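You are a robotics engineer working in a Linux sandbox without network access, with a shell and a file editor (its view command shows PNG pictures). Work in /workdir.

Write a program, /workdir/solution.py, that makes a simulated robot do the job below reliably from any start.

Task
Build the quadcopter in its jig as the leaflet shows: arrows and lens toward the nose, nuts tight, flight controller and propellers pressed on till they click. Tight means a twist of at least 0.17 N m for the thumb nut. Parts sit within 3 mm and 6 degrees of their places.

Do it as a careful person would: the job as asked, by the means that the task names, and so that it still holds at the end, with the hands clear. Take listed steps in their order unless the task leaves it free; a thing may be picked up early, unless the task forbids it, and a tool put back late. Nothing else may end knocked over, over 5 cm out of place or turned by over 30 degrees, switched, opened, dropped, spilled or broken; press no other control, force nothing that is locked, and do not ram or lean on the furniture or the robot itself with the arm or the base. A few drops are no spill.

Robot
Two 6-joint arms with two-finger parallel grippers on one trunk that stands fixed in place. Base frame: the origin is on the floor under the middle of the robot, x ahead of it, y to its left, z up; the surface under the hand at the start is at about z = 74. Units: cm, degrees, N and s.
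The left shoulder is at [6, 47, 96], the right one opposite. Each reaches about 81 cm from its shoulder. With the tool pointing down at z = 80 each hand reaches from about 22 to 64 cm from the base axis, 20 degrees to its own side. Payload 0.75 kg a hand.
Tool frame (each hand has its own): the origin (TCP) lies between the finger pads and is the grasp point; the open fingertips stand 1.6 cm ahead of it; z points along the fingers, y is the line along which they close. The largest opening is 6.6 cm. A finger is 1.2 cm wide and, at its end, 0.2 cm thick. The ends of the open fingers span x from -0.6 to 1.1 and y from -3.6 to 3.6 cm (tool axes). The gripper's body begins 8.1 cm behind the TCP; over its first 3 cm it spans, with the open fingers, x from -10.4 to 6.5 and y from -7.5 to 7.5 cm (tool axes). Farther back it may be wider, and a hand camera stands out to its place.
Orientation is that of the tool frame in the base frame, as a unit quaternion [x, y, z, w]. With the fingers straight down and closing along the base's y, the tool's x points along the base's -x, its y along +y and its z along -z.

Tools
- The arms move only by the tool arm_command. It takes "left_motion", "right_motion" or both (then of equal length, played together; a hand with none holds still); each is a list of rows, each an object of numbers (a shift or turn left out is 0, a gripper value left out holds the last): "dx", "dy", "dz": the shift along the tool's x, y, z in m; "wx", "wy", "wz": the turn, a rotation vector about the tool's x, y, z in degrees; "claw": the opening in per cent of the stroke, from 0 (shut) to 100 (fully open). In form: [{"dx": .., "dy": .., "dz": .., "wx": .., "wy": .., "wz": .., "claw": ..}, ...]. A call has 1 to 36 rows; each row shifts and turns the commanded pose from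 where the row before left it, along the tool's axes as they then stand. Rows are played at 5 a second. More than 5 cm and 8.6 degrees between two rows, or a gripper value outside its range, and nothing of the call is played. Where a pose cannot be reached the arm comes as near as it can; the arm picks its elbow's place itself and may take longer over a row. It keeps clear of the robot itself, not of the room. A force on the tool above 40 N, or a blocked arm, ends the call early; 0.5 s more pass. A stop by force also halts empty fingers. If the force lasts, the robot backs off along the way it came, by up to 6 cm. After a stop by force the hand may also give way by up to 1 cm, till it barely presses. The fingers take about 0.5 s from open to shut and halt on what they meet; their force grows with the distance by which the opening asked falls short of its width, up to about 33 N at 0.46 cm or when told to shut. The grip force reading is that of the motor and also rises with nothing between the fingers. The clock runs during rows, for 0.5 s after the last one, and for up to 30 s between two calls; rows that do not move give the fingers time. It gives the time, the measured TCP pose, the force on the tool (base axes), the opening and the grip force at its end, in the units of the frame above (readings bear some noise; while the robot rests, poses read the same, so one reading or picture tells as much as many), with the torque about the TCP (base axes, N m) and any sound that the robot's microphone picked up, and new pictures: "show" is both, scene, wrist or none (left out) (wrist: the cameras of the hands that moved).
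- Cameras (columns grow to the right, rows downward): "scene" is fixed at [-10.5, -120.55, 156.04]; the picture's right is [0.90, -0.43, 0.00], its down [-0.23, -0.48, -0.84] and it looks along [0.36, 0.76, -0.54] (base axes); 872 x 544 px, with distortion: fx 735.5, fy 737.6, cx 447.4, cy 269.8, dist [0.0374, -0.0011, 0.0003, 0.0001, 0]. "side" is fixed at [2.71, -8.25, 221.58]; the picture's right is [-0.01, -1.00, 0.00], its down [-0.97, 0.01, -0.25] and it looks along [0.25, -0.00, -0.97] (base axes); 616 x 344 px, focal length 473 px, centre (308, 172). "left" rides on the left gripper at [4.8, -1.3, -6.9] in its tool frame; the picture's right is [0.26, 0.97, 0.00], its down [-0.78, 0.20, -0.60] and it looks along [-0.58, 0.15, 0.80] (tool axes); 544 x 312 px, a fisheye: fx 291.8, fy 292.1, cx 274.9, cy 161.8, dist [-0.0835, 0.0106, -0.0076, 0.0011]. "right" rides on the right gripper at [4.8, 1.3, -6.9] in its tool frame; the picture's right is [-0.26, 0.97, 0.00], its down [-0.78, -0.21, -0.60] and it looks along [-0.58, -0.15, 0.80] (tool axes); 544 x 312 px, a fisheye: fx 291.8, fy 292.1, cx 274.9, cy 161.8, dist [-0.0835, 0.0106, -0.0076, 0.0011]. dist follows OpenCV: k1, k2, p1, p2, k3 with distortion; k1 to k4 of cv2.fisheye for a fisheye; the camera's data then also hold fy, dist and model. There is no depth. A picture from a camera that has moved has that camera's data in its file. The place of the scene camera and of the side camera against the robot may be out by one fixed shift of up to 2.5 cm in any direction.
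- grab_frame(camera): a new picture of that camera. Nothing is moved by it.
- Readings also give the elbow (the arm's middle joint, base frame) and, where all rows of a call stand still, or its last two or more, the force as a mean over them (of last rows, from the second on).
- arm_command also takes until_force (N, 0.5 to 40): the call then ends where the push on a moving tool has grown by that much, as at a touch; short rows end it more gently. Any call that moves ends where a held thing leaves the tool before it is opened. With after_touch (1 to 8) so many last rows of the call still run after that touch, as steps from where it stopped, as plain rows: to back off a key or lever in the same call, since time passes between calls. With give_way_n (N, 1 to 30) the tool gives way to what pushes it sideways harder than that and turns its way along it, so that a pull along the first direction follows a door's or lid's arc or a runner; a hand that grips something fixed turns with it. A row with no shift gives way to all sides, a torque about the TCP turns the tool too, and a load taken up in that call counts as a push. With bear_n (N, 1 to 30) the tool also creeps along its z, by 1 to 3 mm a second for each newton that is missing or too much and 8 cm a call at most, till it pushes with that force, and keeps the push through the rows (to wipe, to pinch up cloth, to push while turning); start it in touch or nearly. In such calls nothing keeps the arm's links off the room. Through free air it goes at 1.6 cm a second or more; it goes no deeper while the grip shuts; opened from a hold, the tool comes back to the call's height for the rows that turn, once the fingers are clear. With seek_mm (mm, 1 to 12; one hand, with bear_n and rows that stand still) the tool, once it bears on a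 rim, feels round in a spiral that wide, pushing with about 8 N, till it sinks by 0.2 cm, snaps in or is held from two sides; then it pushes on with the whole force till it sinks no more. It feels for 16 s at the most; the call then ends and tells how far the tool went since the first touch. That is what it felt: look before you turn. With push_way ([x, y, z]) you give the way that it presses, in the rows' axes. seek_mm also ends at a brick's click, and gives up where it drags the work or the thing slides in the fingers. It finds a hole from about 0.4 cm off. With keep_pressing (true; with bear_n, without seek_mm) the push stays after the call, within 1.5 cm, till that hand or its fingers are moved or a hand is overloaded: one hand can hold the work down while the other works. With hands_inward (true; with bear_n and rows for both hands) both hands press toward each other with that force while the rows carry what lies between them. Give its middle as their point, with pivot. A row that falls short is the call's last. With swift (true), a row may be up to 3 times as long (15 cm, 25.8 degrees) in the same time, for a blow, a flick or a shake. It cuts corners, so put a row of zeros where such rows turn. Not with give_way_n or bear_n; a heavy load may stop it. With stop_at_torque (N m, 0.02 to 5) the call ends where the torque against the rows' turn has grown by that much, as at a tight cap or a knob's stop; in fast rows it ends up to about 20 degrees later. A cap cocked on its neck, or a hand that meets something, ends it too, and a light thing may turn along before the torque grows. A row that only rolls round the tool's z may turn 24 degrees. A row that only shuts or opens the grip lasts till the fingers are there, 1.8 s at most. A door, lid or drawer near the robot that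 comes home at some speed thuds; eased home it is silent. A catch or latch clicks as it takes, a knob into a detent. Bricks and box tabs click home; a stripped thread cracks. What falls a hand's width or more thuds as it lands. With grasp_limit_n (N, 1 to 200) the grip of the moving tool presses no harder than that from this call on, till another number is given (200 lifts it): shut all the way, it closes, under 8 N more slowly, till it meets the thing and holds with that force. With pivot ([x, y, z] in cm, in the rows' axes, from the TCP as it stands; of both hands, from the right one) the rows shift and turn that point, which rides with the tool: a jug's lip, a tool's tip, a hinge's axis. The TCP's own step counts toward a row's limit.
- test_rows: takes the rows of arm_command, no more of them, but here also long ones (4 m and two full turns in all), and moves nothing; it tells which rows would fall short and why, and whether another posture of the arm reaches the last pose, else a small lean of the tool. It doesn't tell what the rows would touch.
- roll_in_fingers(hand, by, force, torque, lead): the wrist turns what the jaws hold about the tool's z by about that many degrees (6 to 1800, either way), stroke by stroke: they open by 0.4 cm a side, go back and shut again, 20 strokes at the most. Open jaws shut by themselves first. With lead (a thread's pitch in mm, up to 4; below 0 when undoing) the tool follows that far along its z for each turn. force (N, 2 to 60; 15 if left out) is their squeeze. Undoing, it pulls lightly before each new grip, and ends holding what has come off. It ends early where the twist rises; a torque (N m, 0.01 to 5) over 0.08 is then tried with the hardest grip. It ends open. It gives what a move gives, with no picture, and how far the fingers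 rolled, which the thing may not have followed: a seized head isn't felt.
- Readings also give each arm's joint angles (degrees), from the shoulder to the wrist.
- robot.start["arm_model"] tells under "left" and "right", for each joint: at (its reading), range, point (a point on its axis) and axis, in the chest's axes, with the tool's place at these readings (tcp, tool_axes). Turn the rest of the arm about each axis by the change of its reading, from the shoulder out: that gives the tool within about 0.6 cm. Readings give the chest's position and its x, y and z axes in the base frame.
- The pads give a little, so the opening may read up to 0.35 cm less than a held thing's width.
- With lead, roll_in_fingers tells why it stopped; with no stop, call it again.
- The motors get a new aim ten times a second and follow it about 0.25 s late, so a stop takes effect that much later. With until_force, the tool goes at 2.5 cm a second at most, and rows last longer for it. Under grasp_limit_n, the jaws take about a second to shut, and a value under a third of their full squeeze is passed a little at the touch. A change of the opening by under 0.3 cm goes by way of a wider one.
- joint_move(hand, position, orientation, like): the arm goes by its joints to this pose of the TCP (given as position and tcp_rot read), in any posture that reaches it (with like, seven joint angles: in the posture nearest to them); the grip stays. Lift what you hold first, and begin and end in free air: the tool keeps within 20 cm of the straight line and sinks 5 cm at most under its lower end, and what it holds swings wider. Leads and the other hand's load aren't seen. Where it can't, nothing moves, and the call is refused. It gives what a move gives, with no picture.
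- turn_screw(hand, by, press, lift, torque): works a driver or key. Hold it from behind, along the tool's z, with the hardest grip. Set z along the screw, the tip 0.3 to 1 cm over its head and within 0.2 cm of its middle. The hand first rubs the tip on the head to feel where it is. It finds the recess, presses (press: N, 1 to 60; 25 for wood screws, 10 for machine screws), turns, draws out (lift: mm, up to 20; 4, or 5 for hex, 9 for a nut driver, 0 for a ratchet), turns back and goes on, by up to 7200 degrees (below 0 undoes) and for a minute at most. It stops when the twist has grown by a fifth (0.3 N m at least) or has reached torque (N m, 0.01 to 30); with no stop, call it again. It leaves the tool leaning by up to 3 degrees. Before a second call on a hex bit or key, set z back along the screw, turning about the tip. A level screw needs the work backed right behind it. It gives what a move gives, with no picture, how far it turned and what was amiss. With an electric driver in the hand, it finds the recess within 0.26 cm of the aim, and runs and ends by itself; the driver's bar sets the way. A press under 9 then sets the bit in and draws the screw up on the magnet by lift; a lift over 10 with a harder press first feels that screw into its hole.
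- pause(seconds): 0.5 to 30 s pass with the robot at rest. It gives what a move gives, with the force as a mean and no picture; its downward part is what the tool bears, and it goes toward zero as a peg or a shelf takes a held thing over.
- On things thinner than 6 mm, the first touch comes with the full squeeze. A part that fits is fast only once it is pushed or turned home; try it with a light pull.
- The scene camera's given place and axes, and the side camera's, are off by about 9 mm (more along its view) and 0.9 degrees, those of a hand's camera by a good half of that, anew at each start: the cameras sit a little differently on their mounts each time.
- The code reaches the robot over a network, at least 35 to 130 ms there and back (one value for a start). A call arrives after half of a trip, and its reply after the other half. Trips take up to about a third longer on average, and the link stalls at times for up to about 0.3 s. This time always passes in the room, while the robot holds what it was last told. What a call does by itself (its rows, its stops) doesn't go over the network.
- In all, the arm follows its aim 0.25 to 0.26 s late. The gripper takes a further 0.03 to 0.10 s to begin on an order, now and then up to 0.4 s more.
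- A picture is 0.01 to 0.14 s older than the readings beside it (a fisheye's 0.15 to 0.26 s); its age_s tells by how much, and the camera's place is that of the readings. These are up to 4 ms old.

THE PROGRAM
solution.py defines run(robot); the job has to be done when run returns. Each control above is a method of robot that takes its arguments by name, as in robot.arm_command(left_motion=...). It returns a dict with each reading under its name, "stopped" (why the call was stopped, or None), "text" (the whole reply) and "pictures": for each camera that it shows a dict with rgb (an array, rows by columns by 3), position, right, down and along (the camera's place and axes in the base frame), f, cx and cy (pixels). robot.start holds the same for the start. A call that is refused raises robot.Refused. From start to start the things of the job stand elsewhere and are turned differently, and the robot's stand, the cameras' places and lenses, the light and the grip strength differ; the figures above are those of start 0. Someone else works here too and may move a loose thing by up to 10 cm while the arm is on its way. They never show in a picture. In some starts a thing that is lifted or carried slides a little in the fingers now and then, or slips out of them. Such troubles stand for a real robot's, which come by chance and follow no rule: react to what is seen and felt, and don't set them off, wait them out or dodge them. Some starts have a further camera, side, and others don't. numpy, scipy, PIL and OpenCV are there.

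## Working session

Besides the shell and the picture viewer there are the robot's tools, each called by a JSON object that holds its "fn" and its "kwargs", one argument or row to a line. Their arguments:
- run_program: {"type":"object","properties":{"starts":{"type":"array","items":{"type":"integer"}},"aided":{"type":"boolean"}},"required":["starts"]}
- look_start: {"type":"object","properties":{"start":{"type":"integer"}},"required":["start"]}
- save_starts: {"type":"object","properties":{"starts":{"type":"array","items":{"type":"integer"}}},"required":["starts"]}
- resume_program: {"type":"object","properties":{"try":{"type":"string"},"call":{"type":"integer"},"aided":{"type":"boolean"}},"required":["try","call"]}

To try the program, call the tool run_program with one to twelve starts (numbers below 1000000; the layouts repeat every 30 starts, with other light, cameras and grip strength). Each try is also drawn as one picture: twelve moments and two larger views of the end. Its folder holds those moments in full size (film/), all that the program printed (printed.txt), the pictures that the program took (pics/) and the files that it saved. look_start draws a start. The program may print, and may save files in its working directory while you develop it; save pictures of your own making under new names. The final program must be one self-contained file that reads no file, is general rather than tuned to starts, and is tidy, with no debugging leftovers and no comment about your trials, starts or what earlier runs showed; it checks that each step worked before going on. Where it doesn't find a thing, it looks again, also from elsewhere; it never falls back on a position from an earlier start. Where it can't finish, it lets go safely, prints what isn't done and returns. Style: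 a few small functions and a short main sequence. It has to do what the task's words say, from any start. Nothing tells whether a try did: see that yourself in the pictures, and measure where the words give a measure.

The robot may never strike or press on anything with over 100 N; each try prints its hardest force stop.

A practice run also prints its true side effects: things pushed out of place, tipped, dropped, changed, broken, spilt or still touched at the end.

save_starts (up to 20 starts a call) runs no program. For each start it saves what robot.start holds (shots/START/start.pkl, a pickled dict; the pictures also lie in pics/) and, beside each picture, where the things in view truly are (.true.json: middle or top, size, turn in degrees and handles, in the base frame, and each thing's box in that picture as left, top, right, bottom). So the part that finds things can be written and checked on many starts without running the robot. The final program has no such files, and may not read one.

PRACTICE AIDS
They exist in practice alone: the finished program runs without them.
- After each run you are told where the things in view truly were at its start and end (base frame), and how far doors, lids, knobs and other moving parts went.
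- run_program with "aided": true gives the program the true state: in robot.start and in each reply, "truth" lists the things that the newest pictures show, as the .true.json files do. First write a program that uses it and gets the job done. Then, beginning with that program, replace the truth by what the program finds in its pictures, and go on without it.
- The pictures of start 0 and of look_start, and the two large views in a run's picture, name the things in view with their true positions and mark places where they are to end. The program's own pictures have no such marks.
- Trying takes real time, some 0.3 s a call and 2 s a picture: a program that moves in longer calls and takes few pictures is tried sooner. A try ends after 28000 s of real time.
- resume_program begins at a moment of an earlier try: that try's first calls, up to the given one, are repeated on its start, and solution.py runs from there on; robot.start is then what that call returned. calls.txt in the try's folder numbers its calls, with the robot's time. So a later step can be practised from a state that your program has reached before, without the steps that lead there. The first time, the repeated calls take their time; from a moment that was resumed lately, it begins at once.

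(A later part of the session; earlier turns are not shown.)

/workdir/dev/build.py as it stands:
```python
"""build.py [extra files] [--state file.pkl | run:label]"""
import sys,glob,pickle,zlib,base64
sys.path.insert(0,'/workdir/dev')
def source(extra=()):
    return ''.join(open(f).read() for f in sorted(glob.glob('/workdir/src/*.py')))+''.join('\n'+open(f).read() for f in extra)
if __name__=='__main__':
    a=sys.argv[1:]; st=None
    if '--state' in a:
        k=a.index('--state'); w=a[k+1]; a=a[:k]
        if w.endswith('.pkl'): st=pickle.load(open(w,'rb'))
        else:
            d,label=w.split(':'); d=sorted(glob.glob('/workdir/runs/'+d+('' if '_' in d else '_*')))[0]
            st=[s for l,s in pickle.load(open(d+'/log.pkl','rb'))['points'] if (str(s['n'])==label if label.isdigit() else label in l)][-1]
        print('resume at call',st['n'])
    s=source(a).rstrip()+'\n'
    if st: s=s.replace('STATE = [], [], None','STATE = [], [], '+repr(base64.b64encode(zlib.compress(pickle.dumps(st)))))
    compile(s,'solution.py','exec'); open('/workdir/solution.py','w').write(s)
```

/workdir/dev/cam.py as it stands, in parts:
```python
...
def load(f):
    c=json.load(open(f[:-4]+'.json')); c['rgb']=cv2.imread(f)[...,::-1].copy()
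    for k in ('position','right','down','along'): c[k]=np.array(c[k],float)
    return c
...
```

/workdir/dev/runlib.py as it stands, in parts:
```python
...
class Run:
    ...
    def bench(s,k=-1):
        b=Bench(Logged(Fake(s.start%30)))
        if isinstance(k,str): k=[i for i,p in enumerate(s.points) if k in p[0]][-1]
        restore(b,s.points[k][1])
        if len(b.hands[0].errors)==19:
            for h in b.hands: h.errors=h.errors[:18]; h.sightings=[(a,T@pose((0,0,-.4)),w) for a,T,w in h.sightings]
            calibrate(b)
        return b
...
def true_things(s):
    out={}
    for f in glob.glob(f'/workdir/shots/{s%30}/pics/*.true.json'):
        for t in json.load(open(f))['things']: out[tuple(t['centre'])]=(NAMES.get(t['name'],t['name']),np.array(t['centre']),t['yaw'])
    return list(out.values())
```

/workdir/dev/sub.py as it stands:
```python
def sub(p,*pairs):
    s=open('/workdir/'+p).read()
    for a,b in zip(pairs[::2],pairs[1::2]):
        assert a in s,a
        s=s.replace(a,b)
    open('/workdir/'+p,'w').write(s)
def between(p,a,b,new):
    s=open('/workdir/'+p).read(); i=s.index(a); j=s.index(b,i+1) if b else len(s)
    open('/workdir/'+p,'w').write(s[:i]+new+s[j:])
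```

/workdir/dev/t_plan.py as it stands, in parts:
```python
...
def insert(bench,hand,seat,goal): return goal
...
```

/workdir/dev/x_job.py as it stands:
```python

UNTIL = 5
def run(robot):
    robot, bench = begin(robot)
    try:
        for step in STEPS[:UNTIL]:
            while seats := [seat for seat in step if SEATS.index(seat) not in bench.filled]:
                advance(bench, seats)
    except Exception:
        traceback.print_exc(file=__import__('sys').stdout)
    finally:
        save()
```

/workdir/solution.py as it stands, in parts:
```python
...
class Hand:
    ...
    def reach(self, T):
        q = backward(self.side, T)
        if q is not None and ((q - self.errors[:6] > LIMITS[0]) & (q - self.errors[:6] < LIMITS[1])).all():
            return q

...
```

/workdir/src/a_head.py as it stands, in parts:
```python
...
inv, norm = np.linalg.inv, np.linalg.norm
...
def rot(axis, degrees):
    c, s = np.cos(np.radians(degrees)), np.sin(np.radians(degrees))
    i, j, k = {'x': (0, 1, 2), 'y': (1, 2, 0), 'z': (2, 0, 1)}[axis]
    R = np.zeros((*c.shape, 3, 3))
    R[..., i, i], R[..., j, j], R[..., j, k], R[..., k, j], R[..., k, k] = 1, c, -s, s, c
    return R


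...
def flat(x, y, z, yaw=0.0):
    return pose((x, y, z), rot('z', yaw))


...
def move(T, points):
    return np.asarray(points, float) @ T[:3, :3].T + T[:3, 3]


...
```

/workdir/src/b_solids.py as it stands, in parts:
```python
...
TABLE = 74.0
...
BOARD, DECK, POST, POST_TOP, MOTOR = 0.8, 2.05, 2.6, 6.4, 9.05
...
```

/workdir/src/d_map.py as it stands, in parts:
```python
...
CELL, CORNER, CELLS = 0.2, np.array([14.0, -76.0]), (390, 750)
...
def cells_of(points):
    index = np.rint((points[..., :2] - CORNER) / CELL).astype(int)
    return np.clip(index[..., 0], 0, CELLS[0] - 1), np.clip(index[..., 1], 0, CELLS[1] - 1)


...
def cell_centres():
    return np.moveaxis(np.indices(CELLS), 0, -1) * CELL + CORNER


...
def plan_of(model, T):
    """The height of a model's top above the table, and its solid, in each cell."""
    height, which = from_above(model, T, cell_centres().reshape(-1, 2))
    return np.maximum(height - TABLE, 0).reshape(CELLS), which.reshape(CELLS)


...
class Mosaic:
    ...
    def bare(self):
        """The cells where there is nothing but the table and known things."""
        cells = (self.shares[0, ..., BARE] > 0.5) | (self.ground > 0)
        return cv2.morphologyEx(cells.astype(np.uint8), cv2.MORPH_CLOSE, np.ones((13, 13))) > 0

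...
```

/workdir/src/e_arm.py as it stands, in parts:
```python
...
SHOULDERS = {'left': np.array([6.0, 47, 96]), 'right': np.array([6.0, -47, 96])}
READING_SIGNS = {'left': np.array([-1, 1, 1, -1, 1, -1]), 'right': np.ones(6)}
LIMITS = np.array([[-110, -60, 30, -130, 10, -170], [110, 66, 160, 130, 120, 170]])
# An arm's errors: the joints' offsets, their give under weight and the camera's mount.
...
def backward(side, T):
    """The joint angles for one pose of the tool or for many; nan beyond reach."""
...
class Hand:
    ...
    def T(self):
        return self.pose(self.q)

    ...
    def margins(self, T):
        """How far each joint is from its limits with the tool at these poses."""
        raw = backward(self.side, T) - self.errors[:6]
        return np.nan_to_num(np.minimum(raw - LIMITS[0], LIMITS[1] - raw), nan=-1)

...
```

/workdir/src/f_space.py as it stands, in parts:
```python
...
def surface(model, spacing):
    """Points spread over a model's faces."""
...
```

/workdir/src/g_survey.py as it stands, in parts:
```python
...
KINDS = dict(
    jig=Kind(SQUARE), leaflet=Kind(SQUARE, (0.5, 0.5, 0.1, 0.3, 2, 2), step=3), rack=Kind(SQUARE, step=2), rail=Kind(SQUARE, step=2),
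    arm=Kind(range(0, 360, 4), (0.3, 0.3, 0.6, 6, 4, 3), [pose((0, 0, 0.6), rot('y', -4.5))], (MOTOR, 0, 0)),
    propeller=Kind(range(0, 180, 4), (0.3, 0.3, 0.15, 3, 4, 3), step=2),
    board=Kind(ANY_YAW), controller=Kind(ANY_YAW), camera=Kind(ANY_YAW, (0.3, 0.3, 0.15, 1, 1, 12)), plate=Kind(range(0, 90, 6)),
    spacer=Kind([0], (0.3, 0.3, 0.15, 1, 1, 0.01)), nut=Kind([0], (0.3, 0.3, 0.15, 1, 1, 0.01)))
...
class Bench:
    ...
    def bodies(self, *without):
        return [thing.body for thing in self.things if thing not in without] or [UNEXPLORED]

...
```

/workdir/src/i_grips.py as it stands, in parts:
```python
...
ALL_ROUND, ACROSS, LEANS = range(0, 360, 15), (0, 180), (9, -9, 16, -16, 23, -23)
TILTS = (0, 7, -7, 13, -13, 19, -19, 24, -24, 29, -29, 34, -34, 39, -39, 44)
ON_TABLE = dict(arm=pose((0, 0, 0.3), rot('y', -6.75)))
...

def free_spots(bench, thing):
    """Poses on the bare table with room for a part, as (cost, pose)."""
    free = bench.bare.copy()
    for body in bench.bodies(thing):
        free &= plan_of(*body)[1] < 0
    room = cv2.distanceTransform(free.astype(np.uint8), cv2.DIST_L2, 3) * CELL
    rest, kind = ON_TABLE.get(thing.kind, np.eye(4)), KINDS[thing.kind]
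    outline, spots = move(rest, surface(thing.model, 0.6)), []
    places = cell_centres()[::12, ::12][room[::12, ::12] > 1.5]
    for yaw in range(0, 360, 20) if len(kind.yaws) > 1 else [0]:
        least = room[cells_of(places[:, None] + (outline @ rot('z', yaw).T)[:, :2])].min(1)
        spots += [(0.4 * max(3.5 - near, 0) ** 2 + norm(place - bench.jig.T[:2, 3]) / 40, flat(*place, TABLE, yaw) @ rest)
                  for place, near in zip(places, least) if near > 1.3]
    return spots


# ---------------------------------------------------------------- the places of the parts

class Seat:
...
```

```bash
cd /workdir && python3 - <<'E'
import sys; sys.path.insert(0,'/workdir/dev')
from sub import *
between('src/i_grips.py','def free_spots','# ---------------------------------------------------------------- the places','''def free_spots(bench, thing):
    """Poses on the bare table or the jig's board with room for a part, as (cost, pose)."""
    ground = np.max([plan_of(*body)[0] for body in bench.bodies(thing)], axis=0)
    inside = cv2.erode(bench.bare.astype(np.uint8), np.ones((9, 9))) > 0
    rest, spots = ON_TABLE.get(thing.kind, np.eye(4)), []
    outline = move(rest, surface(thing.model, 0.6))
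    for level in (0, BOARD):
        room = cv2.distanceTransform((inside & (abs(ground - level) < 0.02)).astype(np.uint8), cv2.DIST_L2, 3) * CELL
        places = cell_centres()[::10, ::10][room[::10, ::10] > 1.2]
        places = places[norm(places - bench.jig.T[:2, 3], axis=1) < 38]
        for yaw in range(0, 360, 15) if len(KINDS[thing.kind].yaws) > 1 else [0]:
            least = room[cells_of(places[:, None] + (outline @ rot('z', yaw).T)[:, :2])].min(1)
            spots += [(0.3 * max(3 - near, 0) ** 2 + level + norm(place - bench.jig.T[:2, 3]) / 40,
                       flat(*place, TABLE + level, yaw) @ rest) for place, near in zip(places, least) if near > 0.7]
    return spots


''')
sub('src/e_arm.py',"[110, 66, 160, 130, 120, 170]","[110, 69, 160, 130, 120, 170]","""        raw = backward(self.side, T) - self.errors[:6]
        return np.nan_to_num(np.minimum(raw - LIMITS[0], LIMITS[1] - raw), nan=-1)""","""        q = backward(self.side, T)
        low, high = LIMITS[0] + np.maximum(self.errors[:6], 0), LIMITS[1] + np.minimum(self.errors[:6], 0)
        return np.nan_to_num(np.minimum(q - low, high - q), nan=-1)""")
sub('src/i_grips.py',"39, -39, 44)","39, -39, 43, 46)")
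E
python3 - <<'E'
import sys; sys.path.insert(0,'/workdir/dev')
from runlib import *
for s in (0,2,5,8,10,17,22,25):
    st=pickle.load(open(f'/tmp/found{s}.pkl','rb')); print(s,[h['errors'][:6].round(1) for h in st['hands']],[h['errors'][7:11].round(2) for h in st['hands']])
L=[]
for s in range(30):
    for n,p,y in true_things(s): L.append((round(min(norm(p[:2]-x[:2]) for x in SHOULDERS.values()),1),s,n,p[:2].tolist(),y))
for l in sorted(L)[::-1][:25]: print(l)
E
python3 dev/build.py dev/x_log.py dev/x_job.py --state /tmp/found0.pkl
```

```text
0 [array([-0.5,  0.1,  0. ,  1.2, -1.3, -0.6]), array([ 0.8,  0.7, -0.7, -2.3, -0.1, -2.8])] [array([-0.15,  0.1 ,  0.02, -0.02]), array([-0.5 ,  0.12,  0.38, -0.02])]
2 [array([ 0.9, -0.2,  0.1, -1.4,  2.3,  4.9]), array([-0.3, -0. , -0.2,  1.8,  1.1,  2.9])] [array([-0.04,  0.2 ,  0.27, -0.17]), array([-0.05,  0.1 , -0.  ,  0.04])]
5 [array([-0.7, -0.2,  0.3,  1.6, -0.7, -2.7]), array([-1. , -0.5,  0.5,  2. ,  0.8, -1.7])] [array([-0.03,  0.09, -0.02, -0.04]), array([ 0.11, -0.02, -0.06, -0.  ])]
8 [array([-0.7,  0.4, -0.5,  1. ,  0.5,  2.7]), array([ 0.4,  0.3, -0. , -2.1,  1.2,  2.8])] [array([-0.28,  0.19,  0.13, -0.02]), array([-0.25,  0.11,  0.07, -0.  ])]
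10 [array([ 1.5, -0.5,  0.6, -2.1,  1.1, -3. ]), array([-1.7, -1. ,  0.7,  5.7, -1.4, -0.6])] [array([ 0.26, -0.07, -0.14,  0.03]), array([ 0.45, -0.08, -0.22, -0.2 ])]
17 [array([-2.1,  0.5, -0.4,  5. , -1.1,  0.2]), array([ 0.6,  0.4, -0.4, -2.4,  0.4,  0.9])] [array([-0.31,  0.18,  0.19, -0.05]), array([-0.22,  0.08,  0.08, -0.09])]
22 [array([ 0.3, -0.5,  0.5,  0. ,  1.5,  0.6]), array([ 0.1, -0.4,  0.6, -0.1,  0.2,  0.8])] [array([ 0.13,  0.02, -0.12, -0.11]), array([ 0.03,  0.13,  0.01, -0.03])]
25 [array([ 0.7, -0.3,  0.2, -2.5, -0.9, -4.2]), array([-1.8, -0.3,  0.2,  3.8,  0.3, -1.3])] [array([ 0.04, -0.02, -0.15, -0.06]), array([ 0.18, -0.02, -0.17, -0.12])]
(np.float64(73.2), 2, 'spacer', [66.4, -5.6], 5.0)
(np.float64(72.4), 5, 'camera', [65.3, -5.4], 168.0)
(np.float64(72.3), 25, 'white propeller', [62.6, 2.0], 178.0)
(np.float64(71.8), 29, 'flight controller', [62.8, -3.1], -133.0)
(np.float64(71.7), 24, 'spacer', [62.8, -3.2], -158.0)
(np.float64(71.7), 13, 'orange propeller', [76.1, -32.1], -2.0)
(np.float64(71.7), 2, 'flight controller', [72.5, -20.2], 93.0)
(np.float64(71.3), 22, 'spacer', [64.2, 5.8], 55.0)
(np.float64(70.9), 21, 'white propeller', [72.8, -23.2], -25.0)
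(np.float64(70.7), 27, 'silver arm', [63.8, 6.3], 72.0)
(np.float64(70.3), 8, 'spacer', [64.1, -7.4], -166.0)
(np.float64(70.0), 25, 'white propeller', [73.7, -29.3], -31.0)
(np.float64(70.0), 10, 'orange arm', [58.0, 0.1], -44.0)
(np.float64(70.0), 5, 'white propeller', [71.6, -22.5], -37.0)
(np.float64(69.7), 17, 'orange propeller', [59.6, -2.4], 161.0)
(np.float64(69.6), 0, 'spacer', [61.3, -4.8], -32.0)
(np.float64(69.0), 13, 'flight controller', [65.6, -12.3], -144.0)
(np.float64(69.0), 8, 'orange propeller', [71.6, -25.7], 12.0)
(np.float64(68.7), 13, 'orange propeller', [60.7, 5.4], 90.0)
(np.float64(68.3), 10, 'spacer', [72.9, -33.1], -20.0)
(np.float64(68.1), 19, 'orange propeller', [59.6, 5.0], -14.0)
(np.float64(68.1), 17, 'flight controller', [62.2, 8.5], 173.0)
(np.float64(67.9), 6, 'spacer', [65.2, 13.7], 90.0)
(np.float64(67.7), 28, 'white propeller', [72.7, 35.2], -33.0)
(np.float64(67.6), 16, 'spacer', [62.0, -9.1], 104.0)
resume at call 121
```

{"fn": "resume_program", "kwargs": {
  "try": "009_start0",
  "call": 121
}}

```text
start 0: the program ran to its end; ended at 816 s after 585 calls; force stops 0; side effects: none; picture: runs/017_start0/film.png
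truly, at the start (base frame, cm): orange motor arm middle [38.1, 34.8, 75.8], turned 149.0 degrees; silver motor arm middle [30.1, 16.3, 76.3], turned 80.0 degrees; orange motor arm middle [36.8, 18.7, 76.3], turned 94.0 degrees; silver motor arm middle [48.6, 27.8, 75.8], turned -101.0 degrees; power board middle [28.4, -36.1, 74.8], turned 180.0 degrees; nose camera middle [64.3, -47.7, 75.4], turned -128.0 degrees; red spacer middle [29.1, -14.6, 75.3], turned 91.0 degrees; red spacer middle [46.9, -24.5, 75.3], turned 97.0 degrees; red spacer middle [61.3, -4.8, 75.3], turned -32.0 degrees; red spacer middle [31.6, -46.4, 75.3], turned 108.0 degrees; top plate middle [47.4, -60.9, 74.7], turned 50.0 degrees; orange propeller middle [65.9, 20.4, 74.9], turned 138.0 degrees; white propeller middle [41.0, -26.8, 74.9], turned -26.0 degrees; orange propeller middle [54.6, -46.6, 74.9], turned 142.0 degrees; white propeller middle [41.7, 4.8, 74.9], turned 90.0 degrees; flight controller middle [33.2, -23.6, 74.6], turned 28.0 degrees
truly, at the end (base frame, cm): orange motor arm middle [51.4, -13.4, 77.1], turned -45.0 degrees; silver motor arm middle [51.4, -2.6, 77.1], turned 45.0 degrees; orange motor arm middle [40.5, -2.7, 77.1], turned 136.0 degrees; silver motor arm middle [40.6, -13.4, 77.1], turned -135.0 degrees; power board middle [47.0, -8.0, 77.4], turned -90.0 degrees; nose camera middle [40.3, -8.1, 77.5], turned -90.0 degrees; red spacer middle [48.7, -10.6, 78.1], turned -164.0 degrees; red spacer middle [43.5, -5.4, 78.1], turned -158.0 degrees; red spacer middle [48.6, -5.4, 78.1], turned 11.0 degrees; red spacer middle [43.4, -10.7, 78.1], turned 125.0 degrees; top plate middle [47.4, -60.9, 74.7], turned 50.0 degrees; orange propeller middle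 [65.9, 20.4, 74.9], turned 138.0 degrees; white propeller middle [41.0, -26.8, 74.9], turned -26.0 degrees; orange propeller middle [54.6, -46.6, 74.9], turned 142.0 degrees; white propeller middle [41.7, 4.8, 74.9], turned 90.0 degrees; flight controller middle [46.1, -8.0, 78.4], turned -90.0 degrees
6 3.4] [1.8, 2.3, 3.4] 
   stops at 3.68
   attempt 3 offset [ 0.4 -0.5 -1.2]
    lower 3.46 [1.9 1.  4.5] [-0.3, 0.7, 8.6] 
   stops at 3.79
   attempt 4 offset [-0.5 -1.  -1.2]
    lower 3.46 [0.3 0.4 0.4] [-0.1, 1.5, 1.3] 
    lower 3.13 [0.3 0.1 0.7] [1.3, 0.6, 2.1] 
    lower 2.33 [-0.   0.5 -0.3] [0.5, 1.0, 2.5] 
    lower 1.33 [0.2 0.8 1. ] [1.1, 2.3, 1.4] 
    lower 0.50 [0.4 0.9 0.5] [2.0, 0.2, 2.2] 
    lower -0.20 [0.8 0.9 5.5] [0.2, -0.8, 11.5] 
   stops at 0.23
[665] t=775 inserted spacer
    see spacer 0.62 77 [-0.01 -0.03  0.02 -0.11  0.12  0.  ]
[669] t=779 mounted spacer
  mount spacer [61.7 -5. ] 6.1 right 34 [ 2.6  2.6  2.7  0.   0.  45. ]
    see spacer 0.85 101 [0.07 0.21 0.19 0.25 0.28 0.  ]
    see spacer 0.82 141 [-0.16 -0.08  0.14  0.49 -0.02 -0.  ]
    miss 0.9 [-0.61  0.03 -0.81  0.02 -0.02 -0.15]
    miss 0 [ 0.28  0.    0.11 -0.01  0.66 -0.07]
    miss 0 [ 0.28 -0.04  0.12  0.04  0.62  0.13]
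    miss 0 [ 0.25 -0.03  0.11  0.01  0.6   0.16]
    see spacer 0.89 152 [-0.02 -0.02  0.04  0.18 -0.13 -0.02]
    opening 1.12 held [ 0.14  0.08  0.25  0.44 -0.72  0.15]
    load [0.84] 96 [ 0.11  0.02  0.05 -0.2   0.27  0.12] [0.04 0.02 0.06 0.82 1.02 0.93]
[682] t=793 picked spacer
    load [0.83] 98 [0.01 0.   0.01 0.01 0.15 0.  ] [0.04 0.02 0.07 0.83 1.14 0.93]
    jig 0.57 661 [-0.01  0.07  0.05  0.12  0.05  0.12] [0.02 0.03 0.03 0.12 0.1  0.11]
    lower 4.03 [0.2 0.  0.5] [0.6, 0.6, 2.3] 
    load [0.8] 98 [-0.   -0.    0.   -0.03  0.02  0.03] [0.04 0.02 0.07 0.84 1.15 0.93]
    jig 0.5 776 [-0.05  0.15  0.12 -0.19  0.22 -0.28] [0.02 0.03 0.02 0.11 0.1  0.11]
    lower 4.03 [ 2.1 -1.   1.5] [2.0, 1.0, 2.3] 
    load [0.83] 98 [ 0.   -0.   -0.   -0.01  0.03  0.01] [0.04 0.02 0.07 0.83 1.15 0.93]
    jig 0.51 727 [-0.06 -0.    0.08  0.22  0.04  0.22] [0.02 0.03 0.03 0.12 0.09 0.11]
   attempt 0 offset [-1.1  0.5 -1. ]
    lower 3.46 [0.5 1.8 3.7] [1.4, 0.2, 3.5] 
   stops at 3.73
   attempt 1 offset [-1.3  0.7 -1. ]
    lower 3.46 [1.1 1.4 3.7] [0.3, 0.8, 3.8] 
   stops at 3.73
   attempt 2 offset [-1.1  0.1 -1. ]
    lower 3.46 [ 0.5 -0.2  1.1] [0.7, 0.1, 2.7] 
    lower 3.13 [ 0.7 -0.4 -0.6] [-7.7, -5.7, 1.5] 
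    lower 2.33 [ 1.1 -0.2  1. ] [1.4, 1.2, 2.6] 
    lower 1.33 [ 1.  -0.1  0.6] [-0.3, -0.7, 2.2] 
    lower 0.50 [0.6 0.3 0.3] [1.3, 0.0, 2.5] 
    lower -0.20 [1.5 0.8 4.6] [-0.5, -0.4, 5.6] 
   stops at 0.16
[702] t=811 inserted spacer
    see spacer 0.63 81 [ 0.2   0.1   0.09  0.08  0.04 -0.  ]
[706] t=816 mounted spacer
```

```bash
cd /workdir && ls src dev runs && wc -l src/*.py && cat src/a_head.py src/b_solids.py
```

```text
dev:
build.py
cam.py
fake.py
fing.py
fitjig.py
fitparts.py
hid.py
kin.py
lib.py
mont.py
parts_par.py
runlib.py
show.py
sub.py
t_find.py
t_plan.py
v5.py
x_data.py
x_e1.py
x_e2.py
x_e3.py
x_e4.py
x_e5.py
x_e6.py
x_fric.py
x_job.py
x_log.py
x_survey.py

runs:
003_start0
004_start0
005_start0
006_start0
007_start0
007_start13
007_start2
008_start0
009_start0
009_start10
009_start17
009_start2
009_start22
009_start25
009_start5
009_start8
010_start0
011_start0
012_start0
013_start0
014_start0
015_start0
016_start0
017_start0

src:
a_head.py
b_solids.py
c_vision.py
d_map.py
e_arm.py
f_space.py
g_survey.py
h_parts.py
i_grips.py
j_moves.py
k_job.py
   94 src/a_head.py
  137 src/b_solids.py
  249 src/c_vision.py
  140 src/d_map.py
  196 src/e_arm.py
   75 src/f_space.py
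  138 src/g_survey.py
   58 src/h_parts.py
  168 src/i_grips.py
  161 src/j_moves.py
   60 src/k_job.py
 1476 total
"""Builds the quadcopter in its jig, guided by the two hand cameras.

Lengths are in cm, angles in degrees, poses are 4 x 4 matrices. Every part has a 3-D model whose
edges are fitted to the pictures: on the table to grasp it, in the fingers to know how it is held,
and on the jig to check that it sits. The jig, fitted in the same way, tells where the hand truly is.
"""
import itertools
from functools import lru_cache

import cv2
import numpy as np
from scipy.optimize import least_squares
from scipy.spatial import ConvexHull
from scipy.spatial.transform import Rotation

inv, norm = np.linalg.inv, np.linalg.norm


class Unfinished(Exception):
    """The job can't go on."""


class Mishap(Exception):
    """A step has failed, but may be tried again."""


class Lost(Mishap):
    """A part has to be looked for anew."""

    def __init__(self, thing, why):
        super().__init__(f'a {thing.name} {why}')
        self.thing = thing


# ---------------------------------------------------------------- poses

def rot(axis, degrees):
    c, s = np.cos(np.radians(degrees)), np.sin(np.radians(degrees))
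    i, j, k = {'x': (0, 1, 2), 'y': (1, 2, 0), 'z': (2, 0, 1)}[axis]
    R = np.zeros((*c.shape, 3, 3))
    R[..., i, i], R[..., j, j], R[..., j, k], R[..., k, j], R[..., k, k] = 1, c, -s, s, c
    return R


def pose(position=(0, 0, 0), R=np.eye(3)):
    T = np.eye(4)
    T[:3, :3], T[:3, 3] = R, position
    return T


def flat(x, y, z, yaw=0.0):
    return pose((x, y, z), rot('z', yaw))


def lifted(T, height):
    return pose((0, 0, height)) @ T


def backed(T, way):
    return T @ pose((0, 0, -way))


def move(T, points):
    return np.asarray(points, float) @ T[:3, :3].T + T[:3, 3]


def from_vector(v):
    """The pose that shifts by v[:3] and turns by the rotation vector v[3:]."""
    return pose(v[:3], cv2.Rodrigues(np.radians(np.asarray(v[3:], float)))[0])


def to_vector(T):
    return np.r_[T[:3, 3], Rotation.from_matrix(T[:3, :3]).as_rotvec(degrees=True)]


def blend(A, B, share):
    return A @ from_vector(to_vector(inv(A) @ B) * share)


def yaw_of(T):
    return np.degrees(np.arctan2(T[1, 0], T[0, 0]))


def tilt_of(T):
    return np.degrees(np.arccos(np.clip(abs(T[2, 2]), 0, 1)))


def wrapped(degrees, period=360):
    return (degrees + period / 2) % period - period / 2


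def unit(v):
    return v / (norm(v, axis=-1, keepdims=True) + 1e-12)


# ---------------------------------------------------------------- models of the things

TABLE = 74.0
EDGE_WEIGHT = 0.5
COLOURS = dict(  # red, green, blue and shine
    table=(135, 180, 158, 0), board=(205, 200, 188, 0), orange=(228, 115, 45, 0.1), disc=(172, 174, 186, 0.2),
    navy=(52, 60, 84, 0.05), carbon=(72, 72, 74, 0.15), seat=(135, 150, 195, 0.05), steel=(165, 165, 160, 0.25),
    black=(25, 26, 26, 0.1), red=(140, 35, 35, 0.2), brass=(160, 125, 50, 0.35), white=(225, 225, 220, 0),
    blue=(50, 100, 190, 0.05), pcb=(35, 66, 48, 0.17), yellow=(200, 160, 40, 0.05), silver=(175, 178, 182, 0.2),
    anodised=(205, 100, 25, 0.32))


class Solid:
    """The convex hull of some points, in one colour."""

    def __init__(self, points, colour):
        self.points, self.paint, self.colour = np.asarray(points, float), colour, COLOURS[colour]
        hull = ConvexHull(self.points)
        self.planes = np.unique(hull.equations.round(7), axis=0)
        face, corner = np.nonzero(hull.neighbors > np.arange(len(hull.neighbors))[:, None])
        normals = np.stack([hull.equations[face, :3], hull.equations[hull.neighbors[face, corner], :3]], 1)
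        real = (normals[:, 0] * normals[:, 1]).sum(1) < 0.9999
        self.edges = hull.simplices[face[:, None], (corner[:, None] + (1, 2)) % 3][real]
        self.normals, self.faces = normals[real], hull.simplices


class Model:
    def __init__(self, *solids):
        self.solids = solids
        self.ends = np.concatenate([s.points[s.edges] for s in solids])
        self.normals = np.concatenate([s.normals for s in solids])
        self.sharp = (self.normals[:, 0] * self.normals[:, 1]).sum(1) < 0.5
        self.owner = np.concatenate([np.full(len(s.edges), i) for i, s in enumerate(solids)])
        self.centres = np.array([(s.points.min(0) + s.points.max(0)) / 2 for s in solids])
        self.radii = np.array([norm(s.points - c, axis=1).max() for s, c in zip(solids, self.centres)])
        self.low, self.high = self.ends.min((0, 1)), self.ends.max((0, 1))


def prism(corners, z0, z1, colour):
    return Solid([(x, y, z) for z in (z0, z1) for x, y in corners], colour)


def box(x0, x1, y0, y1, z0, z1, colour):
    return prism([(x0, y0), (x1, y0), (x1, y1), (x0, y1)], z0, z1, colour)


def lathe(rings, colour, x=0.0, y=0.0, T=np.eye(4), sides=24):
    """A round solid from its (radius, height) rings."""
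    angles = np.arange(sides) * 2 * np.pi / sides
    mean = 2 / (1 + np.sinc(1 / sides))
    return Solid(move(T, [(x + mean * r * np.cos(a), y + mean * r * np.sin(a), z) for r, z in rings for a in angles]), colour)


def cylinder(r, z0, z1, colour, x=0.0, y=0.0, **options):
    return lathe([(r, z0), (r, z1)], colour, x, y, **options)


def spot(r, z, colour, x=0.0, y=0.0):
    return cylinder(r, z - 0.01, z + 0.005, colour, x, y)


def arrow(z, tip, neck, tail, head, shaft):
    return [prism([(tip, 0), (neck, head), (neck, -head)], z - 0.01, z + 0.005, 'white'),
            box(neck - 0.01, tail, -shaft, shaft, z - 0.01, z + 0.005, 'white')]


# The jig's x points away from its nose. A part's origin is the middle of its underside
# (of a motor arm: its hole for the post), and its x is the jig's once it is mounted.
CORNERS = ((1, 1), (1, -1), (-1, 1), (-1, -1))
BOARD, DECK, POST, POST_TOP, MOTOR = 0.8, 2.05, 2.6, 6.4, 9.05


def jig_model():
    solids = [box(-11.75, 11.75, -11.75, 11.75, 0, BOARD, 'board'), box(-7.47, 4.66, -4.05, 4.05, BOARD, 1.6, 'navy'),
              box(-6.8, 4.0, -3.4, 3.4, 1.5, DECK, 'carbon')]
    solids += [box(*wall, DECK, 3.1, 'seat') for wall in (
        (-6.56, -6.34, -1.56, 1.56), (-4.09, -3.87, -1.56, 1.56), (-6.56, -3.87, -1.56, -1.34), (-6.56, -3.87, 1.34, 1.56))]
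    for a, b in CORNERS:
        solids += [spot(1.9, BOARD, 'disc' if a == b else 'orange', 9 * a, 9 * b),
                   cylinder(0.24, DECK, POST_TOP, 'steel', POST * a, POST * b, sides=10),
                   cylinder(0.19, DECK, DECK + 0.38, 'steel', POST * a / 2, POST * b / 2, sides=8)]
    return Model(*solids)


def arm_model(colour):
    return Model(box(-2.52, MOTOR, -0.7, 0.7, 0, 0.42, 'carbon'), box(2.76, 5.25, -0.55, 0.55, 0.42, 0.8, colour),
                 cylinder(1.52, 0, 0.42, 'carbon', MOTOR), cylinder(1.0, -1.25, 0, 'black', MOTOR),
                 cylinder(1.37, 0.42, 1.02, 'black', MOTOR), cylinder(1.37, 1.02, 2.27, colour, MOTOR),
                 cylinder(0.24, 2.27, 3.4, 'steel', MOTOR, sides=10),
                 spot(0.27, 0.42, 'black'), spot(0.23, 0.42, 'black', -1.85))


def propeller_model(colour, handed):
    stations = ((0.6, 0.39, 0.97, -0.4, 0.51), (1.4, 0.65, 1.0, -0.5, 0.44), (2.4, 0.94, 1.01, -0.65, 0.45),
                (3.4, 0.96, 0.96, -0.66, 0.49), (4.4, 0.8, 0.88, -0.6, 0.56), (5.4, 0.5, 0.81, -0.53, 0.63),
                (6.3, -0.05, 0.72, -0.25, 0.7))
    blades = [Solid([(way * x, way * handed * y, z + dz) for x, *edges in pair for y, z in (edges[:2], edges[2:])
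                     for dz in (-0.03, 0.03)], colour) for way in (1, -1) for pair in itertools.pairwise(stations)]
    return Model(lathe([(0.79, 0), (0.79, 1.33), (0.67, 1.6), (0.4, 1.78), (0.1, 1.85)], colour), *blades)


def leaflet_model():
    face = [(x + back, y, z) for x, z in ((0, 0), (12.5, 26.9)) for y in (-21, 21) for back in (0, 0.3)]
    return Model(Solid(face, 'white'))


@lru_cache(maxsize=64)
def fingers_model(opening):
    """Both fingers in the tool's frame."""
    wedge = [(0.88, 0, 1.63), (-0.08, 0, 1.67), (0.88, 0.1, 1.6), (-0.08, 0.1, 1.63), (2.11, 0.5, -3.93),
             (1.8, 2.42, -3.38), (-2.6, 0.33, -6.5), (-2.2, 2.3, -4.6), (2.1, 0.7, -7.5)]
    knuckle = [(1.6 + 1.1 * np.cos(a), y, -5.2 + 1.55 * np.sin(a)) for a in np.arange(10) * np.pi / 5 for y in (0.65, 2.55)]
    knuckle += [(x, y, -8.5) for x in (-2, 1.2) for y in (0.5, 3.2)]
    return Model(*(Solid([(x, side * (y + opening / 2), z) for x, y, z in points], 'black')
                   for side in (1, -1) for points in (wedge, knuckle)))


MODELS = {
    'jig': jig_model(),
    'leaflet': leaflet_model(),
    'rack': Model(box(-1.78, 1.78, -10.5, 10.5, 0, 0.5, 'board')),
    'rail': Model(box(-11.45, 11.45, -1.17, 1.17, 0, 0.45, 'board'), box(-10.45, 10.45, -0.5, 0.5, 0.45, 1.3, 'board')),
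    'orange arm': arm_model('anodised'),
    'silver arm': arm_model('silver'),
    'power board': Model(box(-3.4, 3.4, -3.4, 3.4, 0, 0.2, 'carbon'), box(-1.85, 1.85, -1.85, 1.85, 0.2, 1.1, 'pcb'),
                         *arrow(1.1, -1.46, -0.7, 0.01, 0.63, 0.22), box(0.72, 1.07, -0.78, 0.78, 1.1, 1.54, 'board'),
                         box(3.3, 5.2, -0.75, 0.75, 0.25, 1.0, 'yellow')),
    'flight controller': Model(box(-1.8, 1.8, -1.8, 1.8, 0, 1.2, 'blue'), *arrow(1.2, -1.17, 0, 1.1, 0.97, 0.35)),
    'camera': Model(box(-1, 1, -1.2, 1.2, 0, 2.8, 'red'), cylinder(0.75, 1, 2, 'black', T=pose((0, 0, 1.9), rot('y', -90)))),
    'spacer': Model(cylinder(0.64, 0, 2.6, 'red'), spot(0.27, 2.6, 'black')),
    'top plate': Model(box(-3.4, 3.4, -3.4, 3.4, 0, 0.2, 'carbon'), lathe([(1.24, 0.2), (1.24, 1.15), (1.06, 1.33)], 'white')),
    'nut': Model(cylinder(1.08, 0, 1.25, 'brass'), spot(0.27, 1.25, 'black')),
    'orange propeller': propeller_model('orange', 1),
    'white propeller': propeller_model('white', -1),
}
```

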